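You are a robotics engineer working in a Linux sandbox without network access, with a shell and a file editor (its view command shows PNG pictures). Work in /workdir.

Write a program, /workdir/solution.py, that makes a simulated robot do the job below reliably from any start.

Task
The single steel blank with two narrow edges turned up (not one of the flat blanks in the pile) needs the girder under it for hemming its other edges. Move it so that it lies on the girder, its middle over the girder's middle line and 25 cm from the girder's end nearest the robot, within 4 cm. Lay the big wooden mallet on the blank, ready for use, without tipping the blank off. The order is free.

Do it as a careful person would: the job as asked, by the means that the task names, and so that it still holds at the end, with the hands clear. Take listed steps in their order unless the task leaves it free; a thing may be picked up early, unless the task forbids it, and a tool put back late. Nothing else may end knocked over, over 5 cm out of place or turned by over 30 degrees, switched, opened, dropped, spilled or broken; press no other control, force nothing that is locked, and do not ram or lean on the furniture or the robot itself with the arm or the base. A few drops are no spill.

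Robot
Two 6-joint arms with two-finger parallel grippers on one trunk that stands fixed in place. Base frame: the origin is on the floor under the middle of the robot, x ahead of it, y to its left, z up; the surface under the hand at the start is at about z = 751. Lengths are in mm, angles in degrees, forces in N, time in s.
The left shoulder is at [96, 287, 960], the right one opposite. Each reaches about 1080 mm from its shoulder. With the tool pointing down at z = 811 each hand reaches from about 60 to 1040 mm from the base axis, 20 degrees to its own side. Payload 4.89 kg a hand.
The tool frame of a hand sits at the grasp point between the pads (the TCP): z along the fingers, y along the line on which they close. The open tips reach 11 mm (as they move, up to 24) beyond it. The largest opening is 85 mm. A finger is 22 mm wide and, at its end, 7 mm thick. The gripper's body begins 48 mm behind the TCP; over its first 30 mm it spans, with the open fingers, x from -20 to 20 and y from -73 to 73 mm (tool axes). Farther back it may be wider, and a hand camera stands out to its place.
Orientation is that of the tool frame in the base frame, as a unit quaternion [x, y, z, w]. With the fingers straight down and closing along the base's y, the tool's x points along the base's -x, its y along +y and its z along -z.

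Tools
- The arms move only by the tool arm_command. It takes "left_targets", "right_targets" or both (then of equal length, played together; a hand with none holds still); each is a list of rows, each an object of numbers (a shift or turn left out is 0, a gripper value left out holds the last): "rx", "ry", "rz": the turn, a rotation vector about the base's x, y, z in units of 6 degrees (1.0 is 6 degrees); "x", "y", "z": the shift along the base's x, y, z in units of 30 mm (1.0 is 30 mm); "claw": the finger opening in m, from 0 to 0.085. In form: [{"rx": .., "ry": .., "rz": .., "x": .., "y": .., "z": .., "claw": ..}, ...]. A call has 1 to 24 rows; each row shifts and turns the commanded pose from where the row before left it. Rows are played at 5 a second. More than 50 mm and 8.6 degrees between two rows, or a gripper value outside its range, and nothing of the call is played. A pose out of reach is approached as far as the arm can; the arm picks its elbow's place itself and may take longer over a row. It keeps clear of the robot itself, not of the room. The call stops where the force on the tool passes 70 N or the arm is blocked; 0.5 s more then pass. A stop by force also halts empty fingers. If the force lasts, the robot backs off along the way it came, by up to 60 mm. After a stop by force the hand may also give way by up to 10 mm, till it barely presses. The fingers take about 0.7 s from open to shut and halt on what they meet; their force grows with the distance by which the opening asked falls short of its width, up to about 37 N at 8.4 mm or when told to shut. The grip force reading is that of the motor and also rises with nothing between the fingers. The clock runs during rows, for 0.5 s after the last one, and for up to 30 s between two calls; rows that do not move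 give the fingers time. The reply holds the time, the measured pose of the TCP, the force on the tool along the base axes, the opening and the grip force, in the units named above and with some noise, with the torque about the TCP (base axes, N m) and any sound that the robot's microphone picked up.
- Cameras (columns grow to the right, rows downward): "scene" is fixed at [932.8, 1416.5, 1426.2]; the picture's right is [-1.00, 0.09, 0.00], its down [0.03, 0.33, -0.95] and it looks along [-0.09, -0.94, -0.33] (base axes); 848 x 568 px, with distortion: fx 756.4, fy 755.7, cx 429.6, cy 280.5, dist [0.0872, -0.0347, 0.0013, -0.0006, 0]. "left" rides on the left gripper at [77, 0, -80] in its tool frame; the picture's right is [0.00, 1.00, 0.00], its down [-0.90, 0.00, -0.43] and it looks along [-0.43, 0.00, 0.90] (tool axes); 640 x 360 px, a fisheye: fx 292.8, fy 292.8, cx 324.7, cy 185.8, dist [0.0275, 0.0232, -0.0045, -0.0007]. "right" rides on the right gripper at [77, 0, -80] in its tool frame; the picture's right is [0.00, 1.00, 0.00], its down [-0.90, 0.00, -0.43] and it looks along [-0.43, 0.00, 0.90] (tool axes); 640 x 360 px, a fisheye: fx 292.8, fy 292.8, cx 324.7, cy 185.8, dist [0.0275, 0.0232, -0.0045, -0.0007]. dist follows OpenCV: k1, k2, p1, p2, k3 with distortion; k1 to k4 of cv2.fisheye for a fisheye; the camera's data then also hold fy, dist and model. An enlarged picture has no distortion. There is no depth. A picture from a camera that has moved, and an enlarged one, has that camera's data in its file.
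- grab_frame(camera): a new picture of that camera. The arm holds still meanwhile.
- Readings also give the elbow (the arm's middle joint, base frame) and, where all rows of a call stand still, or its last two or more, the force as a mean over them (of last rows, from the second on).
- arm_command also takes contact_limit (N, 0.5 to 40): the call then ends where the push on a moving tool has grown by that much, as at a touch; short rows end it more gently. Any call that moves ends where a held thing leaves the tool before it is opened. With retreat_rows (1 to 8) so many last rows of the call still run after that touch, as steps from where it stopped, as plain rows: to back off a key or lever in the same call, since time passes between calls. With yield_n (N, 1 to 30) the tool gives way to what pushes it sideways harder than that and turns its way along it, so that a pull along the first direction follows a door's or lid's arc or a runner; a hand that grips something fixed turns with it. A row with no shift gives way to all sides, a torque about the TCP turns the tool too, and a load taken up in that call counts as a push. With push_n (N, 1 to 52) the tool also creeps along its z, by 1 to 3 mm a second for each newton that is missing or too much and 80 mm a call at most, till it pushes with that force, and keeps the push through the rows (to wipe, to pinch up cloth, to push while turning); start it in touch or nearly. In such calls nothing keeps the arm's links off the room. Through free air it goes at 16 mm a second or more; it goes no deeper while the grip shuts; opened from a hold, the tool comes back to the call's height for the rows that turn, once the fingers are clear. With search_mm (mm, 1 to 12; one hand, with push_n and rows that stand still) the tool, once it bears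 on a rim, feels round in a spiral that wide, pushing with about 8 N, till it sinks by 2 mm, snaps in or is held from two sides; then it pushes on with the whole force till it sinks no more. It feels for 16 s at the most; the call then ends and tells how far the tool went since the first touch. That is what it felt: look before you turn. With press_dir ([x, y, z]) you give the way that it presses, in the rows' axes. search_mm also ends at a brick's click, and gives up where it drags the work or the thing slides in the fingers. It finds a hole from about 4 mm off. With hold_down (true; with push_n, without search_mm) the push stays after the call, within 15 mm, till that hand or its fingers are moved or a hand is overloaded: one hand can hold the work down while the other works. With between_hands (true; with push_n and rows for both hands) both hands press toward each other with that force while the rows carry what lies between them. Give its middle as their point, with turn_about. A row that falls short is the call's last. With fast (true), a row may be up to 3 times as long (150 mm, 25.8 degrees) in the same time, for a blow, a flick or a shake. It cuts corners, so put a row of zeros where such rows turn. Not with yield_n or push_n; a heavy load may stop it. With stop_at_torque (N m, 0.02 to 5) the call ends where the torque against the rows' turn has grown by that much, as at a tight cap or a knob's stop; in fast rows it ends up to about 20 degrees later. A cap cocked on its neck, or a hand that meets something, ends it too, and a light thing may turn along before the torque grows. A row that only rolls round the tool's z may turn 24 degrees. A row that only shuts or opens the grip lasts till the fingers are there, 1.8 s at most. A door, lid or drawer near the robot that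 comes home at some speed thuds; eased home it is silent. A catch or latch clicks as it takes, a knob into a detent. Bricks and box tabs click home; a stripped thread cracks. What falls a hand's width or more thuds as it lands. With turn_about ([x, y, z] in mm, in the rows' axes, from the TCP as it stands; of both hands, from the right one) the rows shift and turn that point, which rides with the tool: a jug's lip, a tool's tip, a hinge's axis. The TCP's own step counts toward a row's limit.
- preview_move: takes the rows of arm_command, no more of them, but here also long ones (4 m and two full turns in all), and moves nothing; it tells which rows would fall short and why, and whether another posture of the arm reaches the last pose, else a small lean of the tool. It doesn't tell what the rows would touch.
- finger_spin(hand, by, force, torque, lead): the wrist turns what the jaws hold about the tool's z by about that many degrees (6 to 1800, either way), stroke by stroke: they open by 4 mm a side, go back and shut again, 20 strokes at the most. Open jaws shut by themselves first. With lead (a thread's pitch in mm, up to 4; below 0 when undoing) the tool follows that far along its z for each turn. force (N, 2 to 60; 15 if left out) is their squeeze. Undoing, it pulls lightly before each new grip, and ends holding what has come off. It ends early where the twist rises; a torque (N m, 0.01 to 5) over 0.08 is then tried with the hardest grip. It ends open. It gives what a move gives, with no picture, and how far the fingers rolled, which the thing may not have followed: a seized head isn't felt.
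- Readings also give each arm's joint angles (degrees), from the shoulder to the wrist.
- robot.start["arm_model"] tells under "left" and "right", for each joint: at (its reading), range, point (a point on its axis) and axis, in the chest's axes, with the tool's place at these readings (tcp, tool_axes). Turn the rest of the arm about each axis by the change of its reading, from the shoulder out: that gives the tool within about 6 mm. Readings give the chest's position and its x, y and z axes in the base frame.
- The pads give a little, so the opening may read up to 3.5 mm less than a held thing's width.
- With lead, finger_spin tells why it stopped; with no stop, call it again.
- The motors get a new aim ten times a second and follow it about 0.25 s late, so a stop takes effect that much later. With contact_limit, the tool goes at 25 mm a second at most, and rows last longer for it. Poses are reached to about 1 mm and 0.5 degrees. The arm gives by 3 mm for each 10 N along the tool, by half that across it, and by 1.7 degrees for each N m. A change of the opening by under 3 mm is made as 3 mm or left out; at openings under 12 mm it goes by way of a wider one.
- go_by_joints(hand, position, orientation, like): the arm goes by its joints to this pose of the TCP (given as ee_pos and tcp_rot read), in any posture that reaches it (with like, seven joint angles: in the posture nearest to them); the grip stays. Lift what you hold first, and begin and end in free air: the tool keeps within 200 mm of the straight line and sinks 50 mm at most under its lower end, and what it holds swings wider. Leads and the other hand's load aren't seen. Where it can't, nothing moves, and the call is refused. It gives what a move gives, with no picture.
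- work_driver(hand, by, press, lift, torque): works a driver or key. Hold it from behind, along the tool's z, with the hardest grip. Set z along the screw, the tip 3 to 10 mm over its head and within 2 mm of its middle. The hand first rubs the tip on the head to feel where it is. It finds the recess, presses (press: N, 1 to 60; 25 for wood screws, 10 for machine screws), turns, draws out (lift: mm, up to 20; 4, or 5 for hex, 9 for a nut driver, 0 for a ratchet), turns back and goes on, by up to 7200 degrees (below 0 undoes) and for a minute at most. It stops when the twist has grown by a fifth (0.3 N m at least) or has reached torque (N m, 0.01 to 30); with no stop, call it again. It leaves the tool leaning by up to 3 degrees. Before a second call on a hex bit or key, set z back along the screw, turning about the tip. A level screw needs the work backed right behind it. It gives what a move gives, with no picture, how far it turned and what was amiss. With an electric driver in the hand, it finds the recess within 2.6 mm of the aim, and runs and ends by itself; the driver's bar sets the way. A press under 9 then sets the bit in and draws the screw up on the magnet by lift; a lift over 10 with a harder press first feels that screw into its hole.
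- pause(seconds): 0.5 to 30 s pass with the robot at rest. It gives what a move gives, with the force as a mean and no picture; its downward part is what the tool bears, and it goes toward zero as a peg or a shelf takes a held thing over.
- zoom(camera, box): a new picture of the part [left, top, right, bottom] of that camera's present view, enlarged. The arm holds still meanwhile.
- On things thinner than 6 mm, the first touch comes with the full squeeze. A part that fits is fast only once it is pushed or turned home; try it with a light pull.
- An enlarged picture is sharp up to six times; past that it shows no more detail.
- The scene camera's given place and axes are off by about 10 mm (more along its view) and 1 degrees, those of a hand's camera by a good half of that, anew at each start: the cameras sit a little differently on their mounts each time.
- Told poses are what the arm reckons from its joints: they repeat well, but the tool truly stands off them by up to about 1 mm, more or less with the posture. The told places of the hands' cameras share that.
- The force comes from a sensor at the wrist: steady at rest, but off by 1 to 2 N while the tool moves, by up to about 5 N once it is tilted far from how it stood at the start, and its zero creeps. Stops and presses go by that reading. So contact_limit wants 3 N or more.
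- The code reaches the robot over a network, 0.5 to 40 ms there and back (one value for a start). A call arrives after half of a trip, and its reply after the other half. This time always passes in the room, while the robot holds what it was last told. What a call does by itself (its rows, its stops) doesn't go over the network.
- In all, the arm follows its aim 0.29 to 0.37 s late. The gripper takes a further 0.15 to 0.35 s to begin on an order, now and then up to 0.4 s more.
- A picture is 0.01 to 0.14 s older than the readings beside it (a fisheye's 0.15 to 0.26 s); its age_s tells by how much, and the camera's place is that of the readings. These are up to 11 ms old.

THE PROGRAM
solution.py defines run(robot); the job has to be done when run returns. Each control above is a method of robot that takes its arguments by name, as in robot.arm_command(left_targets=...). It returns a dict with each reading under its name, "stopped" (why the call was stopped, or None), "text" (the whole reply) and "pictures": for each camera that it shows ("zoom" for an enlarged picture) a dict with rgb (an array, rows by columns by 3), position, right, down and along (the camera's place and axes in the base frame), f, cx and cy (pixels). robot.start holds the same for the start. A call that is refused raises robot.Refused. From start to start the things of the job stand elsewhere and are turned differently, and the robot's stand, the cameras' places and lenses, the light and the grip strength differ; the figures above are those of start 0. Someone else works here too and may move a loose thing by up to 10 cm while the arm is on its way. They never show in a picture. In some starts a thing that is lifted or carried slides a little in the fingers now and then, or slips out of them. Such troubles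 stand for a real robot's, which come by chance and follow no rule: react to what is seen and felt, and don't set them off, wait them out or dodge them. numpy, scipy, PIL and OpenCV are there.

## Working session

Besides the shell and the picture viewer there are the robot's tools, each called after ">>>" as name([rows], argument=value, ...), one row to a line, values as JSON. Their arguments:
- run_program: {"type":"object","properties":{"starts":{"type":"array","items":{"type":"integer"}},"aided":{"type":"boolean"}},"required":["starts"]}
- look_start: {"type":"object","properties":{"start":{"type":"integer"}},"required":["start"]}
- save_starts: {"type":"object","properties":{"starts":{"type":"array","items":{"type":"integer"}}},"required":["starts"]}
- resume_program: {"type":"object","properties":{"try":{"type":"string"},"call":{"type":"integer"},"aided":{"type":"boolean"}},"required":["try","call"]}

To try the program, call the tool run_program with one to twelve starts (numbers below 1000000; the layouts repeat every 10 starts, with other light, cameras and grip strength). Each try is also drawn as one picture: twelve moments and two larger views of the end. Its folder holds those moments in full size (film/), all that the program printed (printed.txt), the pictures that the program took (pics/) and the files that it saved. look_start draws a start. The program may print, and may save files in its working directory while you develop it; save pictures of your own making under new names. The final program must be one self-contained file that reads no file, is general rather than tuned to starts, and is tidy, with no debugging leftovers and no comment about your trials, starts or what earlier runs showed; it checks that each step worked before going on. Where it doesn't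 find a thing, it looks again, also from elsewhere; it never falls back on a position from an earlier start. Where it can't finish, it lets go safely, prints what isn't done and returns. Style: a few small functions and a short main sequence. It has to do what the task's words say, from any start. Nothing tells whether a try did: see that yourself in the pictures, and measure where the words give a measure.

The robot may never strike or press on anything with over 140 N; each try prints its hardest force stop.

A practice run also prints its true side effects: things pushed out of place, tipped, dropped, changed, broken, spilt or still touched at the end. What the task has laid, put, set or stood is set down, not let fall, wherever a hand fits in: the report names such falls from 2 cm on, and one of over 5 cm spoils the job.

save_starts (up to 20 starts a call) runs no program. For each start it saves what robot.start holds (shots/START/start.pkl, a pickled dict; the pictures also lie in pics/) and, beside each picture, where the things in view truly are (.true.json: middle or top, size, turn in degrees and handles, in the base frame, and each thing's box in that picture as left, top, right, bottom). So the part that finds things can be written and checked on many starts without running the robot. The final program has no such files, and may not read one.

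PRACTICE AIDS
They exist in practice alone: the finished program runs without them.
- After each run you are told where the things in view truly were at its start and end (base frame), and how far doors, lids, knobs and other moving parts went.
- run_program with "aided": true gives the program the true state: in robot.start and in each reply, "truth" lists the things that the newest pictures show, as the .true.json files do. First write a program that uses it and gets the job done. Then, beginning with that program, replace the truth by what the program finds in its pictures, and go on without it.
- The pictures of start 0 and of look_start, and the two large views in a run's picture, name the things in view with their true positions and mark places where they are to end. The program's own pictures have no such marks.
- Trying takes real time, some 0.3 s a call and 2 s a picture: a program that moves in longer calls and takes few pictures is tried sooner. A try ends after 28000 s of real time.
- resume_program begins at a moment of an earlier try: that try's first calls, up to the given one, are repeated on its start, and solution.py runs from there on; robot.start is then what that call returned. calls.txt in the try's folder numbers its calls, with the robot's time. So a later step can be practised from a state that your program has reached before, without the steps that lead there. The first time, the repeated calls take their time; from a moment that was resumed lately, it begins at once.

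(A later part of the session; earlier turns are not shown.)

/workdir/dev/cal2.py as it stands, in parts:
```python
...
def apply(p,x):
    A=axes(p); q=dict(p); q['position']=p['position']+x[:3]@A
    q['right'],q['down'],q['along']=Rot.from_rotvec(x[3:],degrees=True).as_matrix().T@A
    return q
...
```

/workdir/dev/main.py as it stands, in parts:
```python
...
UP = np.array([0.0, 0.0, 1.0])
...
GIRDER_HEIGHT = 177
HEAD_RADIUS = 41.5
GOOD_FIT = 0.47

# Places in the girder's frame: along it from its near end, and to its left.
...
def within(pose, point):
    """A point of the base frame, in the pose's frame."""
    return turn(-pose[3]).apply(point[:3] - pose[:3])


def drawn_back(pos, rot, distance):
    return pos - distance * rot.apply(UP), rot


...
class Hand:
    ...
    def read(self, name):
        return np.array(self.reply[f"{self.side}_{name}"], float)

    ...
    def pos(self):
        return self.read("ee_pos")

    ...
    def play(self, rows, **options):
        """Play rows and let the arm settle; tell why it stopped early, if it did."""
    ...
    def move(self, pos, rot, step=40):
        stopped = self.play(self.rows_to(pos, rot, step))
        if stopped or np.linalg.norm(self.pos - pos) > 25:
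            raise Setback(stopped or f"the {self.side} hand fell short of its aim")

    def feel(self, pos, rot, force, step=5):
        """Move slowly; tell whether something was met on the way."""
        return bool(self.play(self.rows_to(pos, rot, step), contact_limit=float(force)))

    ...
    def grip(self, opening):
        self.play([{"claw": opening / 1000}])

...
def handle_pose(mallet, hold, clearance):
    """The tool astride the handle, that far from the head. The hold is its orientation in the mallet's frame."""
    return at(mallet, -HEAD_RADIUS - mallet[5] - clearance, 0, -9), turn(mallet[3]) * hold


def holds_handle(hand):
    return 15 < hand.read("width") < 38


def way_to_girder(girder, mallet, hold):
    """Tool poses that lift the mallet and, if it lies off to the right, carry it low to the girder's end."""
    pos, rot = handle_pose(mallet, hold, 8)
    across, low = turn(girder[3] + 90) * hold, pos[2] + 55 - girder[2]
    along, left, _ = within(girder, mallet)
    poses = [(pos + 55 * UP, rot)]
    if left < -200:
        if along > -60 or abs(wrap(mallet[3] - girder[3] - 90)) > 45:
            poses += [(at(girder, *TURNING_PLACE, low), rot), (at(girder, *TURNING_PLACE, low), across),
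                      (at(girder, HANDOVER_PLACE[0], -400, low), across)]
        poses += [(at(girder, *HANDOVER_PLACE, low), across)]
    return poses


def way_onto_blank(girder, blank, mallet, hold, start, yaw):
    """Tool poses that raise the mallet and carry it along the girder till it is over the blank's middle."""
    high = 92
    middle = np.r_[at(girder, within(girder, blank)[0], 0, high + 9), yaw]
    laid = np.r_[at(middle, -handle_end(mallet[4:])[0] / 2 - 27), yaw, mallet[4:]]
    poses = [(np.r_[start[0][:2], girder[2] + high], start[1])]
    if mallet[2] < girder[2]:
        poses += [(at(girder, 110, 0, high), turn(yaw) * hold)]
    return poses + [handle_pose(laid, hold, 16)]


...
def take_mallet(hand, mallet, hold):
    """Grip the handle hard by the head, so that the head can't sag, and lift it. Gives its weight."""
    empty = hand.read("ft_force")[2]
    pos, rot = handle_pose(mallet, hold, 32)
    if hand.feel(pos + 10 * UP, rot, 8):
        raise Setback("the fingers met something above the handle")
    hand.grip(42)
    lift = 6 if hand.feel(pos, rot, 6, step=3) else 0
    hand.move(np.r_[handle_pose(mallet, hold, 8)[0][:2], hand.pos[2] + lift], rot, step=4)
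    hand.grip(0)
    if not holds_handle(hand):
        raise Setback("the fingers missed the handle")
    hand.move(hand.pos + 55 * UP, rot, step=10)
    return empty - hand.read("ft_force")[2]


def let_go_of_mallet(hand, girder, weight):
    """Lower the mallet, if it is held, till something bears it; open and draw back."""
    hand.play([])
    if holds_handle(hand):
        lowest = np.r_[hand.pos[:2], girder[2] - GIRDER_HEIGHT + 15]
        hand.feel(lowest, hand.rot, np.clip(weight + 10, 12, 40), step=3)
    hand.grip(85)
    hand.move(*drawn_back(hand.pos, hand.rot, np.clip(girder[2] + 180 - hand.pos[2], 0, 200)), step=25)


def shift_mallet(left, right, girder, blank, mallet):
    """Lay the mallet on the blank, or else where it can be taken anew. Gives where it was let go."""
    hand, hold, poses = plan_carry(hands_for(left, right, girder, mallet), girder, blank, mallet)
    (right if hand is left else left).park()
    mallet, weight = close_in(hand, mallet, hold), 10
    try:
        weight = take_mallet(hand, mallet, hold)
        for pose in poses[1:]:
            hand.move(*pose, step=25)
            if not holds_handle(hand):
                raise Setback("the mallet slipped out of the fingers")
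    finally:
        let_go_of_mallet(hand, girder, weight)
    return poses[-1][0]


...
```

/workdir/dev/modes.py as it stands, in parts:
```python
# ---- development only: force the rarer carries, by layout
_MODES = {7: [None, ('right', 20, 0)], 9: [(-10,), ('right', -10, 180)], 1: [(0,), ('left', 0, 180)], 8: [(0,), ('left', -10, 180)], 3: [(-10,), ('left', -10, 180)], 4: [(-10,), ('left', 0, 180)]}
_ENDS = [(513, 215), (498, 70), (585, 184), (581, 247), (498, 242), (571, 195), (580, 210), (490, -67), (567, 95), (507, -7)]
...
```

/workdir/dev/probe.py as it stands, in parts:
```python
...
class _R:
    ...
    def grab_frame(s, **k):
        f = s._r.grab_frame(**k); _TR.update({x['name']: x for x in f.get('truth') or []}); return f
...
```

View /tmp/a.png

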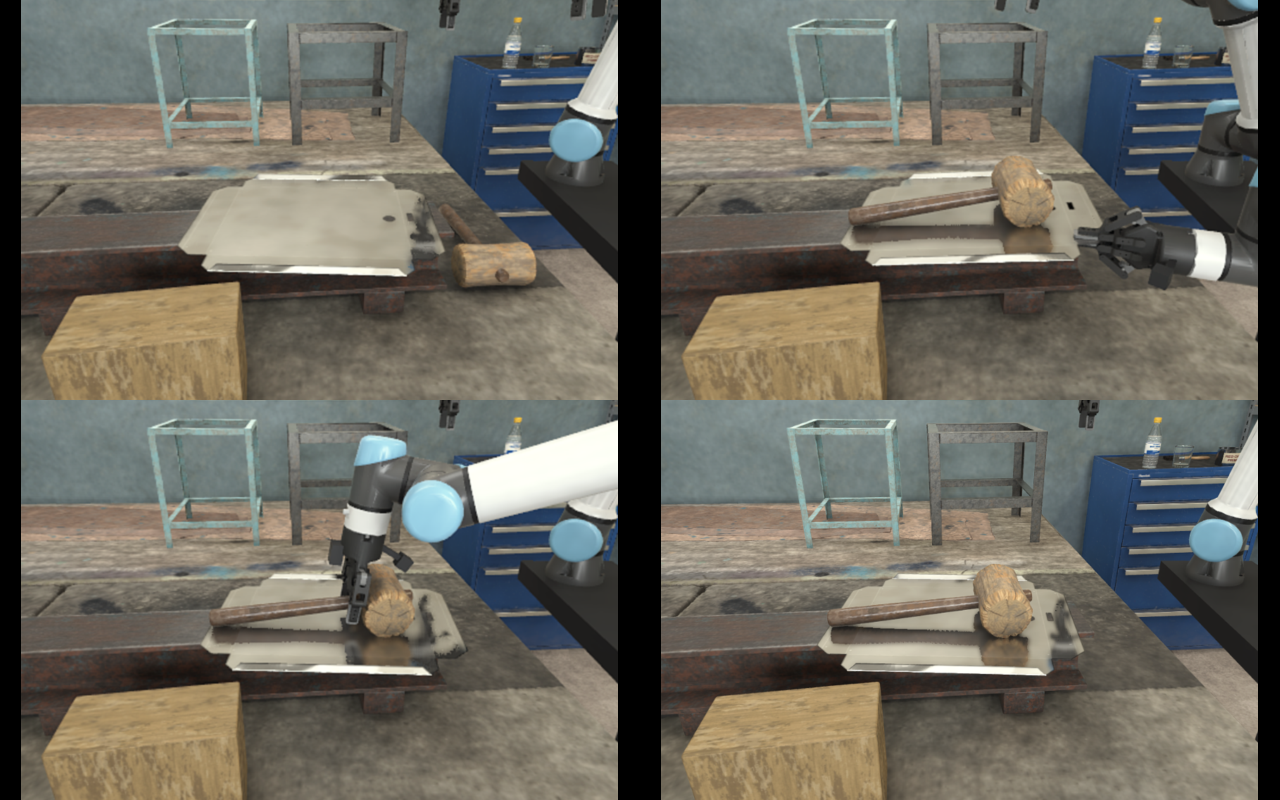

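```bash
cd /workdir; cat > solution.py <<'E'
def run(robot):
    f = robot.grab_frame(camera="scene")
    print([(t["name"], t["centre"]) for t in f["truth"] if t["name"] in ("half-hemmed blank", "wooden mallet")])
E
```

```text
(no output)
```

>>> resume_program(try="015_start108", call=112, aided=true)

```text
start 108: the program ran to its end; ended at 249 s after 1 calls; force stops 0; side effects: mallet is still touched; picture: runs/016_start108/film.png
truly, at the start (base frame, mm): half-hemmed blank middle [1024.0, 309.0, 928.0], turned -81.0 degrees; steel girder middle [1363.0, 179.0, 840.0], turned -84.0 degrees; wooden mallet middle [816.0, -375.0, 784.0], turned 171.0 degrees; lock end hem of the half-hemmed blank middle [806.0, 273.0, 928.0], turned to 0.0 degrees (shut 0.0, open 90.0); lock end flange of the half-hemmed blank middle [835.0, 277.0, 928.0], turned to 0.0 degrees (shut 0.0, open 90.0)
truly, at the end (base frame, mm): half-hemmed blank middle [815.0, 108.0, 929.0], turned -91.0 degrees; steel girder middle [1363.0, 179.0, 840.0], turned -84.0 degrees; wooden mallet middle [446.0, -52.0, 1060.0], turned 95.0 degrees; lock end hem of the half-hemmed blank middle [594.0, 113.0, 929.0], turned to -0.0 degrees (shut 0.0, open 90.0); lock end flange of the half-hemmed blank middle [624.0, 113.0, 929.0], turned to -0.3 degrees (shut 0.0, open 90.0); right side flange of the half-hemmed blank middle [812.0, -53.0, 929.0], turned to -0.0 degrees (shut 0.0, open 90.0); right side hem of the half-hemmed blank middle [811.0, -79.0, 934.0], turned to 62.0 degrees (shut 0.0, open 90.0)
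truly, parts that move: lock end hem of the half-hemmed blank turns from 0 (shut) to 90 (open) degrees: 0 at the start, 0 to 0 on the way, -0 at the end; lock end flange of the half-hemmed blank turns from 0 (shut) to 90 (open) degrees: 0 at the start, -0.3 to 0 on the way, -0.3 at the end; left side hem of the half-hemmed blank turns from 0 (shut) to 90 (open) degrees: 138 at the start, 138 to 138 on the way, 138 at the end; left side flange of the half-hemmed blank turns from 0 (shut) to 90 (open) degrees: -0 at the start, -0 to -0 on the way, -0 at the end; lock end hem of the first blank turns from 0 (shut) to 90 (open) degrees: 0 at the start, 0 to 0 on the way, 0 at the end; lock end flange of the first blank turns from 0 (shut) to 90 (open) degrees: 0 at the start, 0 to 0 on the way, 0 at the end; lock end hem of the sixth blank turns from 0 (shut) to 90 (open) degrees: 0 at the start, 0 to 0 on the way, 0 at the end; right side flange of the half-hemmed blank turns from 0 (shut) to 90 (open) degrees: -0 at the start, -0 to -0 on the way, -0 at the end
[('half-hemmed blank', [815.0, 108.0, 929.0]), ('wooden mallet', [446.0, -52.0, 1060.0])]
```

>>> resume_program(try="015_start108", call=115, aided=true)

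```text
start 108: the program ran to its end; ended at 255 s after 1 calls; force stops 0; side effects: mallet is still touched; picture: runs/017_start108/film.png
truly, at the start (base frame, mm): half-hemmed blank middle [1024.0, 309.0, 928.0], turned -81.0 degrees; steel girder middle [1363.0, 179.0, 840.0], turned -84.0 degrees; wooden mallet middle [816.0, -375.0, 784.0], turned 171.0 degrees; lock end hem of the half-hemmed blank middle [806.0, 273.0, 928.0], turned to 0.0 degrees (shut 0.0, open 90.0); lock end flange of the half-hemmed blank middle [835.0, 277.0, 928.0], turned to 0.0 degrees (shut 0.0, open 90.0)
truly, at the end (base frame, mm): half-hemmed blank middle [815.0, 108.0, 929.0], turned -91.0 degrees; steel girder middle [1363.0, 179.0, 840.0], turned -84.0 degrees; wooden mallet middle [805.0, 127.0, 1060.0], turned -174.0 degrees; lock end flange of the half-hemmed blank middle [624.0, 113.0, 929.0], turned to -0.3 degrees (shut 0.0, open 90.0); lock end hem of the half-hemmed blank middle [594.0, 113.0, 929.0], turned to -0.0 degrees (shut 0.0, open 90.0); left side flange of the half-hemmed blank middle [819.0, 270.0, 929.0], turned to -0.0 degrees (shut 0.0, open 90.0); left side hem of the half-hemmed blank middle [819.0, 288.0, 933.0], turned to 138.0 degrees (shut 0.0, open 90.0); right side flange of the half-hemmed blank middle [812.0, -53.0, 929.0], turned to -0.0 degrees (shut 0.0, open 90.0); right side hem of the half-hemmed blank middle [811.0, -79.0, 934.0], turned to 62.0 degrees (shut 0.0, open 90.0); hinge end flange of the half-hemmed blank middle [1007.0, 104.0, 929.0], turned to 0.0 degrees (shut 0.0, open 90.0); hinge end hem of the half-hemmed blank middle [1036.0, 103.0, 929.0], turned to 0.0 degrees (shut 0.0, open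 90.0); metal sliver middle [863.0, -44.0, 752.0], turned -96.0 degrees; punched metal disc middle [925.0, -24.0, 752.0], turned -84.0 degrees; ball-pein hammer middle [834.0, -157.0, 762.0], turned 10.0 degrees; timber block middle [1024.0, 385.0, 839.0], turned -81.0 degrees
truly, parts that move: lock end hem of the half-hemmed blank turns from 0 (shut) to 90 (open) degrees: 0 at the start, 0 to 0 on the way, -0 at the end; lock end flange of the half-hemmed blank turns from 0 (shut) to 90 (open) degrees: 0 at the start, -0.3 to 0 on the way, -0.3 at the end; right side flange of the half-hemmed blank turns from 0 (shut) to 90 (open) degrees: -0 at the start, -0 to -0 on the way, -0 at the end; right side hem of the half-hemmed blank turns from 0 (shut) to 90 (open) degrees: 62 at the start, 62 to 62 on the way, 62 at the end; left side flange of the half-hemmed blank turns from 0 (shut) to 90 (open) degrees: -0 at the start, -0 to -0 on the way, -0 at the end; left side hem of the half-hemmed blank turns from 0 (shut) to 90 (open) degrees: 138 at the start, 138 to 138 on the way, 138 at the end; hinge end flange of the half-hemmed blank turns from 0 (shut) to 90 (open) degrees: 0 at the start, 0 to 0 on the way, 0 at the end; hinge end hem of the half-hemmed blank turns from 0 (shut) to 90 (open) degrees: 0 at the start, 0 to 0 on the way, 0 at the end
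[('half-hemmed blank', [815.0, 108.0, 929.0]), ('wooden mallet', [805.0, 127.0, 1060.0])]
```

```bash
cd /workdir; ls runs/016_start108/pics runs/017_start108/pics; python3 - <<'E'
import cv2,glob,numpy as np
ims=[cv2.imread(sorted(glob.glob(f'runs/{r}_start108/pics/*scene.png'))[-1]) for r in ('016','017')]
cv2.imwrite('/tmp/a.png',np.hstack(ims))
E
```

```text
runs/016_start108/pics:
143_scene.json
143_scene.png

runs/017_start108/pics:
146_scene.json
146_scene.png
```

View /tmp/a.png

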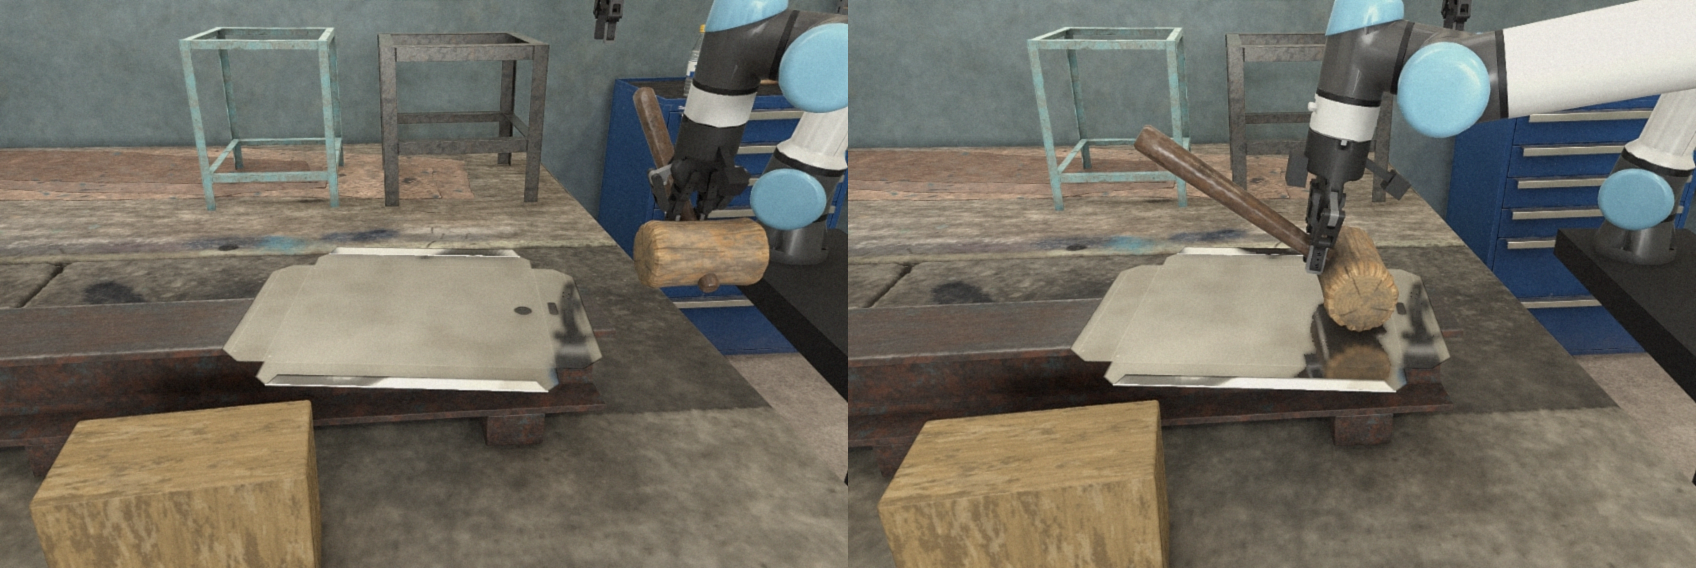

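```bash
cd /workdir; python3 - <<'E'
s=open('dev/main.py').read()
def rep(a,b):
    global s
    assert s.count(a)==1,(s.count(a),a)
    s=s.replace(a,b)
a=s.index('def let_go_of_mallet'); b=s.index('def shift_mallet')
s=s[:a]+'''def lower_mallet(hand, girder, hold, weight):
    """Lower the mallet till it is borne. A head that has sagged is rolled level, so that it pushes nothing along."""
    bench, firm = girder[2] - GIRDER_HEIGHT, np.clip(weight + 10, 12, 40)
    hand.feel(np.r_[hand.pos[:2], bench + 15], hand.rot, 4, step=3)
    ground = bench if hand.pos[2] < girder[2] else girder[2]
    sag = np.clip(hand.pos[2] + HANDLE_DROP - HEAD_RADIUS - ground, 0, 45)
    if not hand.feel(hand.pos - sag * (hand.rot * hold.inv()).apply([0.9, 0, 1]), hand.rot, firm, step=3):
        hand.feel(np.r_[hand.pos[:2], bench + 15], hand.rot, firm, step=3)


def let_go_of_mallet(hand, girder, hold, weight):
    hand.play([])
    if holds_handle(hand):
        lower_mallet(hand, girder, hold, weight)
    hand.grip(85)
    hand.move(*drawn_back(hand.pos, hand.rot, np.clip(girder[2] + 180 - hand.pos[2], 0, 200)), step=25)


'''+s[b:]
rep('let_go_of_mallet(hand, girder, weight)\n','let_go_of_mallet(hand, girder, hold, weight)\n')
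rep('HEAD_RADIUS = 41.5\n','HEAD_RADIUS = 41.5\nHANDLE_DROP = 9  # the handle is gripped this far below the middle of the head\n')
rep('- clearance, 0, -9)','- clearance, 0, -HANDLE_DROP)')
rep('within(girder, blank)[0], 0, high + 9)','within(girder, blank)[0] - 8, 0, high + HANDLE_DROP)')
rep('handle_pose(laid, hold, 16)','handle_pose(laid, hold, 8)')
open('dev/main.py','w').write(s)
m=open('dev/modes.py').read()
m=m.replace("7: [None, ('right', 20, 0)]","7: [None, ('left', 20, 0)], 2: [None, ('left', 20, 0)]")
open('dev/modes.py','w').write(m)
E
cat dev/main.py dev/modes.py dev/probe.py > solution.py; python3 -c "import solution"
```

```text
(no output)
```

>>> run_program(starts=[108,977,13,644,422], aided=true)

```text
start 108: the program ran to its end; ended at 293 s after 125 calls; force stops 0; side effects: none; picture: runs/018_start108/film.png
truly, at the start (base frame, mm): half-hemmed blank middle [1024.0, 309.0, 928.0], turned -81.0 degrees; steel girder middle [1363.0, 179.0, 840.0], turned -84.0 degrees; wooden mallet middle [816.0, -375.0, 784.0], turned 171.0 degrees; lock end hem of the half-hemmed blank middle [806.0, 273.0, 928.0], turned to 0.0 degrees (shut 0.0, open 90.0); lock end flange of the half-hemmed blank middle [835.0, 277.0, 928.0], turned to 0.0 degrees (shut 0.0, open 90.0)
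truly, at the end (base frame, mm): half-hemmed blank middle [813.0, 113.0, 929.0], turned -91.0 degrees; steel girder middle [1363.0, 179.0, 840.0], turned -84.0 degrees; wooden mallet middle [845.0, 131.0, 962.0], turned -174.0 degrees
truly, parts that move: lock end hem of the half-hemmed blank turns from 0 (shut) to 90 (open) degrees: 0 at the start, 0 to 0 on the way, 0 at the end; lock end flange of the half-hemmed blank turns from 0 (shut) to 90 (open) degrees: 0 at the start, -0.2 to 0 on the way, -0.2 at the end; left side hem of the half-hemmed blank turns from 0 (shut) to 90 (open) degrees: 138 at the start, 138 to 138 on the way, 138 at the end; left side flange of the half-hemmed blank turns from 0 (shut) to 90 (open) degrees: -0 at the start, -0 to -0 on the way, -0 at the end; lock end hem of the first blank turns from 0 (shut) to 90 (open) degrees: 0 at the start, 0 to 0 on the way, 0 at the end; lock end flange of the first blank turns from 0 (shut) to 90 (open) degrees: 0 at the start, 0 to 0 on the way, 0 at the end; lock end hem of the sixth blank turns from 0 (shut) to 90 (open) degrees: 0 at the start, 0 to 0 on the way, 0 at the end; right side flange of the half-hemmed blank turns from 0 (shut) to 90 (open) degrees: -0 at the start, -0 to -0 on the way, -0 at the end
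MODE 8 right 0 R handover
MODE 8 left -10 R onto
The blank lies in its place.
The mallet lies on it.

start 977: the program ran to its end; ended at 301 s after 127 calls; force stops 0; side effects: none; picture: runs/018_start977/film.png
truly, at the start (base frame, mm): half-hemmed blank middle [962.0, 116.0, 924.0], turned -85.0 degrees; steel girder middle [1290.0, -39.0, 837.0], turned -88.0 degrees; wooden mallet middle [743.0, -546.0, 781.0], turned 161.0 degrees
truly, at the end (base frame, mm): half-hemmed blank middle [749.0, -64.0, 926.0], turned -95.0 degrees; steel girder middle [1290.0, -39.0, 837.0], turned -88.0 degrees; wooden mallet middle [725.0, -62.0, 959.0], turned 2.0 degrees
truly, parts that move: lock end hem of the half-hemmed blank turns from 0 (shut) to 90 (open) degrees: 0 at the start, 0 to 0 on the way, -0 at the end; lock end flange of the half-hemmed blank turns from 0 (shut) to 90 (open) degrees: 0 at the start, -0.2 to 0 on the way, -0.2 at the end; right side hem of the half-hemmed blank turns from 0 (shut) to 90 (open) degrees: 62 at the start, 62 to 62 on the way, 62 at the end; right side flange of the half-hemmed blank turns from 0 (shut) to 90 (open) degrees: -0 at the start, -0 to -0 on the way, -0 at the end; left side hem of the half-hemmed blank turns from 0 (shut) to 90 (open) degrees: 138 at the start, 138 to 138 on the way, 138 at the end; left side flange of the half-hemmed blank turns from 0 (shut) to 90 (open) degrees: -0 at the start, -0 to -0 on the way, -0 at the end; lock end hem of the sixth blank turns from 0 (shut) to 90 (open) degrees: 0 at the start, 0 to 0 on the way, 0 at the end; lock end hem of the fifth blank turns from 0 (shut) to 90 (open) degrees: 0 at the start, 0 to 0 on the way, 0 at the end
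MODE 7 right 20 R handover
MODE 7 left 20  onto
The blank lies in its place.
The mallet lies on it.

start 13: the program ran to its end; ended at 277 s after 126 calls; force stops 0; side effects: none; picture: runs/018_start13/film.png
truly, at the start (base frame, mm): half-hemmed blank middle [1062.0, 406.0, 916.0], turned -88.0 degrees; steel girder middle [1381.0, 233.0, 829.0], turned -91.0 degrees; wooden mallet middle [616.0, -394.0, 771.0], turned 44.0 degrees
truly, at the end (base frame, mm): half-hemmed blank middle [834.0, 240.0, 918.0], turned -98.0 degrees; steel girder middle [1381.0, 233.0, 829.0], turned -91.0 degrees; wooden mallet middle [857.0, 251.0, 949.0], turned 179.0 degrees; lock end hem of the half-hemmed blank middle [615.0, 273.0, 918.0], turned to 0.0 degrees (shut 0.0, open 90.0); lock end flange of the half-hemmed blank middle [644.0, 268.0, 918.0], turned to -0.0 degrees (shut 0.0, open 90.0)
truly, parts that move: lock end hem of the half-hemmed blank turns from 0 (shut) to 90 (open) degrees: 0 at the start, 0 to 0 on the way, 0 at the end; lock end flange of the half-hemmed blank turns from 0 (shut) to 90 (open) degrees: 0 at the start, -0.1 to 0 on the way, -0 at the end; left side flange of the half-hemmed blank turns from 0 (shut) to 90 (open) degrees: -0 at the start, -0 to -0 on the way, -0 at the end; left side hem of the half-hemmed blank turns from 0 (shut) to 90 (open) degrees: 138 at the start, 138 to 138 on the way, 138 at the end; lock end flange of the first blank turns from 0 (shut) to 90 (open) degrees: 0 at the start, 0 to 0 on the way, 0 at the end; lock end hem of the sixth blank turns from 0 (shut) to 90 (open) degrees: 0 at the start, 0 to 0 on the way, 0 at the end; right side flange of the half-hemmed blank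 turns from 0 (shut) to 90 (open) degrees: -0 at the start, -0 to -0 on the way, -0 at the end; right side hem of the half-hemmed blank turns from 0 (shut) to 90 (open) degrees: 62 at the start, 62 to 62 on the way, 62 at the end
MODE 3 right -10  handover
MODE 3 left -10 R onto
The blank lies in its place.
The mallet lies on it.

start 644: the program ran to its end; ended at 287 s after 126 calls; force stops 0; side effects: none; picture: runs/018_start644/film.png
truly, at the start (base frame, mm): half-hemmed blank middle [982.0, 381.0, 926.0], turned -90.0 degrees; steel girder middle [1297.0, 200.0, 841.0], turned -93.0 degrees; wooden mallet middle [692.0, -350.0, 782.0], turned -179.0 degrees; lock end hem of the half-hemmed blank middle [761.0, 380.0, 926.0], turned to 0.0 degrees (shut 0.0, open 90.0); lock end flange of the half-hemmed blank middle [791.0, 380.0, 926.0], turned to 0.0 degrees (shut 0.0, open 90.0)
truly, at the end (base frame, mm): half-hemmed blank middle [753.0, 223.0, 930.0], turned -99.0 degrees; steel girder middle [1297.0, 200.0, 841.0], turned -93.0 degrees; wooden mallet middle [764.0, 213.0, 960.0], turned 178.0 degrees; lock end hem of the half-hemmed blank middle [535.0, 258.0, 930.0], turned to 0.0 degrees (shut 0.0, open 90.0); lock end flange of the half-hemmed blank middle [564.0, 253.0, 930.0], turned to -0.2 degrees (shut 0.0, open 90.0)
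truly, parts that move: lock end hem of the half-hemmed blank turns from 0 (shut) to 90 (open) degrees: 0 at the start, 0 to 0 on the way, 0 at the end; lock end flange of the half-hemmed blank turns from 0 (shut) to 90 (open) degrees: 0 at the start, -0.2 to 0 on the way, -0.2 at the end; left side flange of the half-hemmed blank turns from 0 (shut) to 90 (open) degrees: -0 at the start, -0 to -0 on the way, -0 at the end; left side hem of the half-hemmed blank turns from 0 (shut) to 90 (open) degrees: 138 at the start, 138 to 138 on the way, 138 at the end; right side flange of the half-hemmed blank turns from 0 (shut) to 90 (open) degrees: -0 at the start, -0 to -0 on the way, -0 at the end; right side hem of the half-hemmed blank turns from 0 (shut) to 90 (open) degrees: 62 at the start, 62 to 62 on the way, 62 at the end; lock end flange of the first blank turns from 0 (shut) to 90 (open) degrees: 0 at the start, 0 to 0 on the way, 0 at the end; lock end hem of the sixth blank turns from 0 (shut) to 90 (open) degrees: 0 at the start, 0 to 0 on the way, 0 at the end
MODE 4 right -10 R handover
MODE 4 left 0 R onto
The blank lies in its place.
The mallet lies on it.

start 422: the program ran to its end; ended at 296 s after 127 calls; force stops 0; side effects: none; picture: runs/018_start422/film.png
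truly, at the start (base frame, mm): half-hemmed blank middle [1042.0, 397.0, 932.0], turned -81.0 degrees; steel girder middle [1381.0, 268.0, 839.0], turned -84.0 degrees; wooden mallet middle [922.0, -281.0, 783.0], turned -156.0 degrees; lock end hem of the half-hemmed blank middle [824.0, 361.0, 932.0], turned to -0.0 degrees (shut 0.0, open 90.0); lock end flange of the half-hemmed blank middle [853.0, 366.0, 932.0], turned to -0.0 degrees (shut 0.0, open 90.0)
truly, at the end (base frame, mm): half-hemmed blank middle [840.0, 202.0, 928.0], turned -91.0 degrees; steel girder middle [1381.0, 268.0, 839.0], turned -84.0 degrees; wooden mallet middle [829.0, 215.0, 961.0], turned 7.0 degrees
truly, parts that move: lock end hem of the half-hemmed blank turns from 0 (shut) to 90 (open) degrees: -0 at the start, -0 to -0 on the way, -0 at the end; lock end flange of the half-hemmed blank turns from 0 (shut) to 90 (open) degrees: -0 at the start, -0.2 to -0 on the way, -0.2 at the end; left side flange of the half-hemmed blank turns from 0 (shut) to 90 (open) degrees: -0 at the start, -0 to -0 on the way, -0 at the end; left side hem of the half-hemmed blank turns from 0 (shut) to 90 (open) degrees: 138 at the start, 138 to 138 on the way, 138 at the end; lock end hem of the first blank turns from 0 (shut) to 90 (open) degrees: 0 at the start, 0 to 0 on the way, 0 at the end; lock end flange of the first blank turns from 0 (shut) to 90 (open) degrees: 0 at the start, 0 to 0 on the way, 0 at the end; lock end hem of the sixth blank turns from 0 (shut) to 90 (open) degrees: 0 at the start, 0 to 0 on the way, 0 at the end; right side flange of the half-hemmed blank turns from 0 (shut) to 90 (open) degrees: 0 at the start, 0 to 0 on the way, -0 at the end
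MODE 2 right 0  handover
MODE 2 left 20  onto
The blank lies in its place.
The mallet lies on it.
```

```bash
cd /workdir; for d in runs/018_*; do echo $d; sed -e 's/q \[[^]]*\]//' -e 's/ T \[[^]]*\]//' -e "s/('TXT', \[\"stopped in row/(stop/" -e "s/{'contact_limit': \([0-9]*\)[0-9.]*}/CL\1/" $d/log.txt | awk '/SEE.*mallet/{m=1} /SEE.*blank/{b=$0; if(m)print b} /MODE/{if(!p)print b; p=1; print} m&&/CL/&&/w 2[0-9]\./' | cut -c1-100; done
```

```text
runs/018_start108
SEE 8 t138.0 blank2  0.69 [823.9 125.3 930.6  -1.4   0.8   0.7   0.8] err [ 3.9 11.3  1.6 -0.4] tilt
MODE 8 right 0 R handover
  r 186.9 [447.6  10.9 830.1] F [  0.3  -0.6 -11.1] w 27.2 70.7  CL4 (stop 7 (right hand): the force
  r 192.0 [450.7 -27.  791.5] F [ 1.5 -0.7 -7.2] w 27.2 70.5  CL21 (stop 23 (right hand): the force 
SEE 12 t204.4 blank2  0.68 [822.2 122.6 935.1  -1.5  -0.3   0.7   0.6] err [ 2.2  8.6  6.1 -0.5] til
MODE 8 left -10 R onto
  l 252.3 [ 738.3  119.7 1010.3] F [-0.1 -0.2 -9.4] w 27.2 70.7  CL4 (stop 6 (left hand): the force 
  l 257.6 [777.3 123.3 968.2] F [-1.6  0.5 -3.7] w 27.2 70.3  CL20 
  l 259.8 [777.9 123.7 960.6] F [-0.6  0.4 -4. ] w 27.2 71.0  CL20 (stop 8 (left hand): the force on
SEE 16 t274.7 blank2  0.66 [816.5 123.4 932.8  -1.4   0.2   0.7   0.6] err [ 3.5 10.4  3.8 -0.4] til
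runs/018_start13
SEE 8 t131.9 blank2  0.65 [829.2 238.9 922.2  -7.4  -0.6  -0.1   0.6] err [-4.8 -1.1  4.2  0.6] tilt
MODE 3 right -10  handover
  r 177.0 [450.2 175.6 823. ] F [ 0.2  0.1 -1.3] w 28.4 21.7  CL4 (stop 5 (right hand): the force on
  r 182.2 [449.4 135.6 779.5] F [-1.   0.9  0.6] w 28.4 22.1  CL15 
  r 183.7 [449.3 135.2 775.9] F [-0.3  1.  -0.9] w 28.4 21.9  CL15 (stop 5 (right hand): the force o
SEE 12 t193.4 blank2  0.63 [830.8 242.5 920.1  -7.9  -0.1  -0.3   0.6] err [-3.2  2.5  2.1  0.1] til
MODE 3 left -10 R onto
  l 239.6 [743.2 253.1 997.8] F [-0.5  0.7 -3.1] w 28.4 21.5  CL4 (stop 6 (left hand): the force on 
  l 244.8 [782.7 252.9 953. ] F [-0.3  1.5  0.6] w 28.4 21.6  CL13 
  l 246.2 [782.8 252.9 953. ] F [-1.1  0.9 -0.5] w 28.4 21.5  CL13 (stop 4 (left hand): the force on
SEE 16 t260.0 blank2  0.61 [829.  240.8 924.1  -7.1  -0.5   0.4   0.6] err [-5.   0.8  6.1  0.9] til
runs/018_start422
SEE 8 t133.8 blank2  0.69 [831.8 206.5 929.2   0.3  -0.1   0.5   0.9] err [-8.2  4.5  1.2  1.3] tilt
MODE 2 right 0  handover
  r 194.0 [461.   91.1 786.1] F [-0.3  0.2 -5.9] w 25.2 64.3  CL4 (stop 20 (right hand): the force o
  r 195.5 [460.7  88.9 785.3] F [ 0.4  2.9 -1.7] w 25.2 65.0  CL16 
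  r 196.7 [460.5  88.5 785.4] F [ 0.4  1.  -4.4] w 25.2 64.5  CL16 (stop 4 (right hand): the force o
SEE 12 t206.7 blank2  0.65 [832.  207.4 929.5   0.1  -0.1   0.5   0.8] err [-8.   5.4  1.5  1.1] til
MODE 2 left 20  onto
  l 260.9 [892.5 222.8 959.9] F [ 0.2  0.6 -4.1] w 25.2 64.7  CL4 (stop 22 (left hand): the force on
  l 262.1 [892.6 222.9 960. ] F [ 0.3  1.3 -5.1] w 25.2 64.4  CL16 
  l 263.6 [892.8 223.  959.6] F [ 1.2  1.3 -2. ] w 25.5 64.2  CL16 (stop 5 (left hand): the force on
SEE 16 t277.9 blank2  0.59 [831.9 207.8 929.7   0.1  -0.3   0.4   0.8] err [-8.1  5.8  1.7  1.1] til
runs/018_start644
SEE 8 t134.6 blank2  0.61 [746.2 207.9 926.2  -9.2   0.   -0.1  -0.7] err [ -6.8 -15.1  -3.8  -0.2] 
MODE 4 right -10 R handover
  r 182.0 [357.2 149.6 842.8] F [-0.4  0.4 -9.3] w 28.1 71.1  CL4 (stop 3 (right hand): the force on
  r 187.3 [354.9 110.3 800.7] F [ 1.   1.6 -3.6] w 28.1 70.9  CL20 
  r 189.6 [354.7 109.9 787.6] F [-0.2  0.6 -7.2] w 28.1 71.1  CL20 (stop 9 (right hand): the force o
SEE 12 t202.0 blank2  0.62 [747.4 208.6 926.3  -9.    0.   -0.3  -0.5] err [ -5.6 -14.4  -3.7  -0. ]
MODE 4 left 0 R onto
  l 249.4 [660.6 218.2 995.2] F [ 0.5 -0.1 -8.6] w 27.5 70.8  CL4 (stop 11 (left hand): the force on
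  l 253.6 [690.5 216.5 966.3] F [-3.   0.   2.7] w 28.1 69.8  CL20 
  l 255.2 [691.  216.6 966.2] F [ 1.3 -0.2 -5.8] w 28.1 70.1  CL20 (stop 5 (left hand): the force on
SEE 16 t269.9 blank2  0.61 [747.4 209.6 925.6  -9.   -0.   -0.4  -0.4] err [ -5.6 -13.4  -4.4   0. ]
runs/018_start977
SEE 8 t139.2 blank2  0.66 [742.6 -67.9 926.   -4.6  -0.3   0.6   0.2] err [-6.4 -3.9 -0.   0.4] tilt
MODE 7 right 20 R handover
  r 191.1 [ 360.8 -152.   786. ] F [  0.5  -0.5 -11.5] w 27.5 53.5  CL4 (stop 21 (right hand): the f
  r 192.8 [ 361.5 -155.7  785.2] F [-1.2  2.9  2. ] w 27.5 53.7  CL19 
  r 194.1 [ 362.2 -156.8  785.5] F [ 1.4  0.3 -9.7] w 27.5 53.3  CL19 (stop 4 (right hand): the forc
SEE 12 t206.2 blank2  0.65 [742.4 -66.1 928.1  -5.1  -1.    0.4  -0.2] err [-6.6 -2.1  2.1 -0.1] til
MODE 7 left 20  onto
  l 261.8 [813.3 -57.9 977.3] F [ 1.1 -1.  -7.7] w 28.1 53.1  CL4 (stop 16 (left hand): the force on
  l 264.7 [796.2 -58.6 966.7] F [ 3.8 -0.8 10.1] w 28.1 53.9  CL20 
  l 266.5 [795.8 -58.8 966.7] F [ 0.2 -0.1 -2.6] w 28.1 53.6  CL20 (stop 6 (left hand): the force on
SEE 16 t282.1 blank2  0.62 [743.5 -65.3 926.4  -5.   -0.3   0.4  -0.3] err [-5.5 -1.3  0.4 -0. ] til
```

```bash
cd /workdir; python3 - <<'E'
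s=open('dev/main.py').read()
def rep(a,b):
    global s
    assert s.count(a)==1,(s.count(a),a)
    s=s.replace(a,b)
rep('''def way_to_girder(''','''def lift_for(hold):
    """How far to lift the handle. The less the fingertips lean in under the head, the more it may sag."""
    return 71 - 47 * hold.apply(UP)[0]


def way_to_girder(''')
rep('pos[2] + 55 - girder[2]','pos[2] + lift_for(hold) - girder[2]')
rep('poses = [(pos + 55 * UP, rot)]','poses = [(pos + lift_for(hold) * UP, rot)]')
rep('    high = 92\n','    high = lift_for(hold) + 37\n')
rep('hand.move(hand.pos + 55 * UP, rot, step=10)','hand.move(hand.pos + lift_for(hold) * UP, rot, step=10)')
rep('''"""Grip the handle hard by the head, so that the head can't sag, and lift it. Gives its weight."""''','''"""Grip the handle right by the head, so that the head sags little, and lift it. Gives its weight."""''')
rep('''    lift = 6 if hand.feel(pos, rot, 6, step=3) else 0
    hand.move(np.r_[handle_pose(mallet, hold, 8)[0][:2], hand.pos[2] + lift], rot, step=4)''','''    rise = 6 if hand.feel(pos, rot, 6, step=3) else 0
    hand.move(np.r_[handle_pose(mallet, hold, 8)[0][:2], hand.pos[2] + rise], rot, step=4)''')
open('dev/main.py','w').write(s)
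import ast,re
t=ast.parse(s); names=[n.name for n in ast.walk(t) if isinstance(n,ast.FunctionDef)]+[x.id for n in t.body if isinstance(n,ast.Assign) for x in ast.walk(n.targets[0]) if isinstance(x,ast.Name)]
print('unused:',[n for n in names if len(re.findall(r'\b'+n+r'\b',s))<2])
E
cp dev/main.py solution.py; cp dev/main.py dev/main_v3.py; awk 'length>120' solution.py; python3 /tmp/mc.py | grep -E 'FAIL'; sed -n '/the mallet$/,$p' solution.py | sed -n '/^def handle_pose/,$p'
```

```text
unused: ['__init__']
('FAIL',) 1
def handle_pose(mallet, hold, clearance):
    """The tool astride the handle, that far from the head. The hold is its orientation in the mallet's frame."""
    return at(mallet, -HEAD_RADIUS - mallet[5] - clearance, 0, -HANDLE_DROP), turn(mallet[3]) * hold


def holds_handle(hand):
    return 15 < hand.read("width") < 38


def lift_for(hold):
    """How far to lift the handle. The less the fingertips lean in under the head, the more it may sag."""
    return 71 - 47 * hold.apply(UP)[0]


def way_to_girder(girder, mallet, hold):
    """Tool poses that lift the mallet and, if it lies off to the right, carry it low to the girder's end."""
    pos, rot = handle_pose(mallet, hold, 8)
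    across, low = turn(girder[3] + 90) * hold, pos[2] + lift_for(hold) - girder[2]
    along, left, _ = within(girder, mallet)
    poses = [(pos + lift_for(hold) * UP, rot)]
    if left < -200:
        if along > -60 or abs(wrap(mallet[3] - girder[3] - 90)) > 45:
            poses += [(at(girder, *TURNING_PLACE, low), rot), (at(girder, *TURNING_PLACE, low), across),
                      (at(girder, HANDOVER_PLACE[0], -400, low), across)]
        poses += [(at(girder, *HANDOVER_PLACE, low), across)]
    return poses


def way_onto_blank(girder, blank, mallet, hold, start, yaw):
    """Tool poses that raise the mallet and carry it along the girder till it is over the blank's middle."""
    high = lift_for(hold) + 37
    middle = np.r_[at(girder, within(girder, blank)[0] - 8, 0, high + HANDLE_DROP), yaw]
    laid = np.r_[at(middle, -handle_end(mallet[4:])[0] / 2 - 27), yaw, mallet[4:]]
    poses = [(np.r_[start[0][:2], girder[2] + high], start[1])]
    if mallet[2] < girder[2]:
        poses += [(at(girder, 110, 0, high), turn(yaw) * hold)]
    return poses + [handle_pose(laid, hold, 8)]


def plan_carry(hands, girder, blank, mallet):
    """A hand, a hold and tool poses that the arm can follow: onto the blank, or else to the girder's end."""
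    ways = ((0, True), (0, False), (180, False), (180, True))
    for hand, lean, (roll, onto_blank) in product(hands, (20, 10, 0, -10), ways):
        hold = downward(0, lean) * turn(roll)
        poses = way_to_girder(girder, mallet, hold)
        if onto_blank:
            poses += way_onto_blank(girder, blank, mallet, hold, poses[-1], girder[3] + roll)
        approach = [drawn_back(*handle_pose(mallet, hold, 32), distance) for distance in (220, 0)]
        if len(poses) > 1 and hand.reaches(*approach, *poses, drawn_back(*poses[-1], 100)):
            return hand, hold, poses
    raise Setback("the mallet is out of reach")


def close_in(hand, mallet, hold):
    """Come down over the mallet, looking on the way. Gives its pose as seen from there."""
    close_up = MALLET._replace(spread=(5, 5, 2, 2, 1, 1), sweep=10)
    for distance in (220, 120):
        hand.move(*drawn_back(*handle_pose(mallet, hold, 32), distance))
        before, mallet = mallet, locate(close_up, [hand.picture()], mallet, 60)
        if mallet is None or has_moved(before, mallet, 30):
            raise Setback("the mallet is no longer where it was")
    return mallet


def take_mallet(hand, mallet, hold):
    """Grip the handle right by the head, so that the head sags little, and lift it. Gives its weight."""
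    empty = hand.read("ft_force")[2]
    pos, rot = handle_pose(mallet, hold, 32)
    if hand.feel(pos + 10 * UP, rot, 8):
        raise Setback("the fingers met something above the handle")
    hand.grip(42)
    rise = 6 if hand.feel(pos, rot, 6, step=3) else 0
    hand.move(np.r_[handle_pose(mallet, hold, 8)[0][:2], hand.pos[2] + rise], rot, step=4)
    hand.grip(0)
    if not holds_handle(hand):
        raise Setback("the fingers missed the handle")
    hand.move(hand.pos + lift_for(hold) * UP, rot, step=10)
    return empty - hand.read("ft_force")[2]


def lower_mallet(hand, girder, hold, weight):
    """Lower the mallet till it is borne. A head that has sagged is rolled level, so that it pushes nothing along."""
    bench, firm = girder[2] - GIRDER_HEIGHT, np.clip(weight + 10, 12, 40)
    hand.feel(np.r_[hand.pos[:2], bench + 15], hand.rot, 4, step=3)
    ground = bench if hand.pos[2] < girder[2] else girder[2]
    sag = np.clip(hand.pos[2] + HANDLE_DROP - HEAD_RADIUS - ground, 0, 45)
    if not hand.feel(hand.pos - sag * (hand.rot * hold.inv()).apply([0.9, 0, 1]), hand.rot, firm, step=3):
        hand.feel(np.r_[hand.pos[:2], bench + 15], hand.rot, firm, step=3)


def let_go_of_mallet(hand, girder, hold, weight):
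    hand.play([])
    if holds_handle(hand):
        lower_mallet(hand, girder, hold, weight)
    hand.grip(85)
    hand.move(*drawn_back(hand.pos, hand.rot, np.clip(girder[2] + 180 - hand.pos[2], 0, 200)), step=25)


def shift_mallet(left, right, girder, blank, mallet):
    """Lay the mallet on the blank, or else where it can be taken anew. Gives where it was let go."""
    hand, hold, poses = plan_carry(hands_for(left, right, girder, mallet), girder, blank, mallet)
    (right if hand is left else left).park()
    mallet, weight = close_in(hand, mallet, hold), 10
    try:
        weight = take_mallet(hand, mallet, hold)
        for pose in poses[1:]:
            hand.move(*pose, step=25)
            if not holds_handle(hand):
                raise Setback("the mallet slipped out of the fingers")
    finally:
        let_go_of_mallet(hand, girder, hold, weight)
    return poses[-1][0]


def lies_on(blank, mallet):
    """Whether head and handle both rest on the blank, the head near its middle line."""
    head, butt = (within(blank, point) for point in (mallet, at(mallet, *handle_end(mallet[4:]))))
    return np.all(abs(head) < (200, 55, 70)) and np.all(abs(butt) < (226, 120, 45))


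# ---------------------------------------------------------------- the job

def run(robot):
    left, right = Hand(robot, "left"), Hand(robot, "right")
    girder, mallet_places, blank_done, mallet_done = None, [], False, False
    for attempt in range(14):
        try:
            left.park()
            if girder is None:
                girder = find_girder(left, right)
            was_done, blank_done = blank_done, False
            blank = find(BLANK, right, np.r_[at(girder, *(GOAL if was_done else BLANK_AREA)), girder[3]], 330)
            blank_done = gap(blank, at(girder, *GOAL)) < (32 if was_done or attempt > 3 else 24)
            if not blank_done:
                shift_blank(left, right, girder, blank)
                continue
            mallet = find_mallet(left, right, girder, mallet_places)
            mallet_done = lies_on(blank, mallet)
            if mallet_done:
                break
            mallet_places = [shift_mallet(left, right, girder, blank, mallet)]
        except (Setback, robot.Refused) as setback:
            print("Setback:", setback)
    for hand in (right, left):
        with suppress(Setback, robot.Refused):
            hand.park()
    print("The blank lies in its place." if blank_done else "Not done: the blank is not in its place.")
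    print("The mallet lies on it." if mallet_done else "Not done: the mallet is not laid on the blank.")
```

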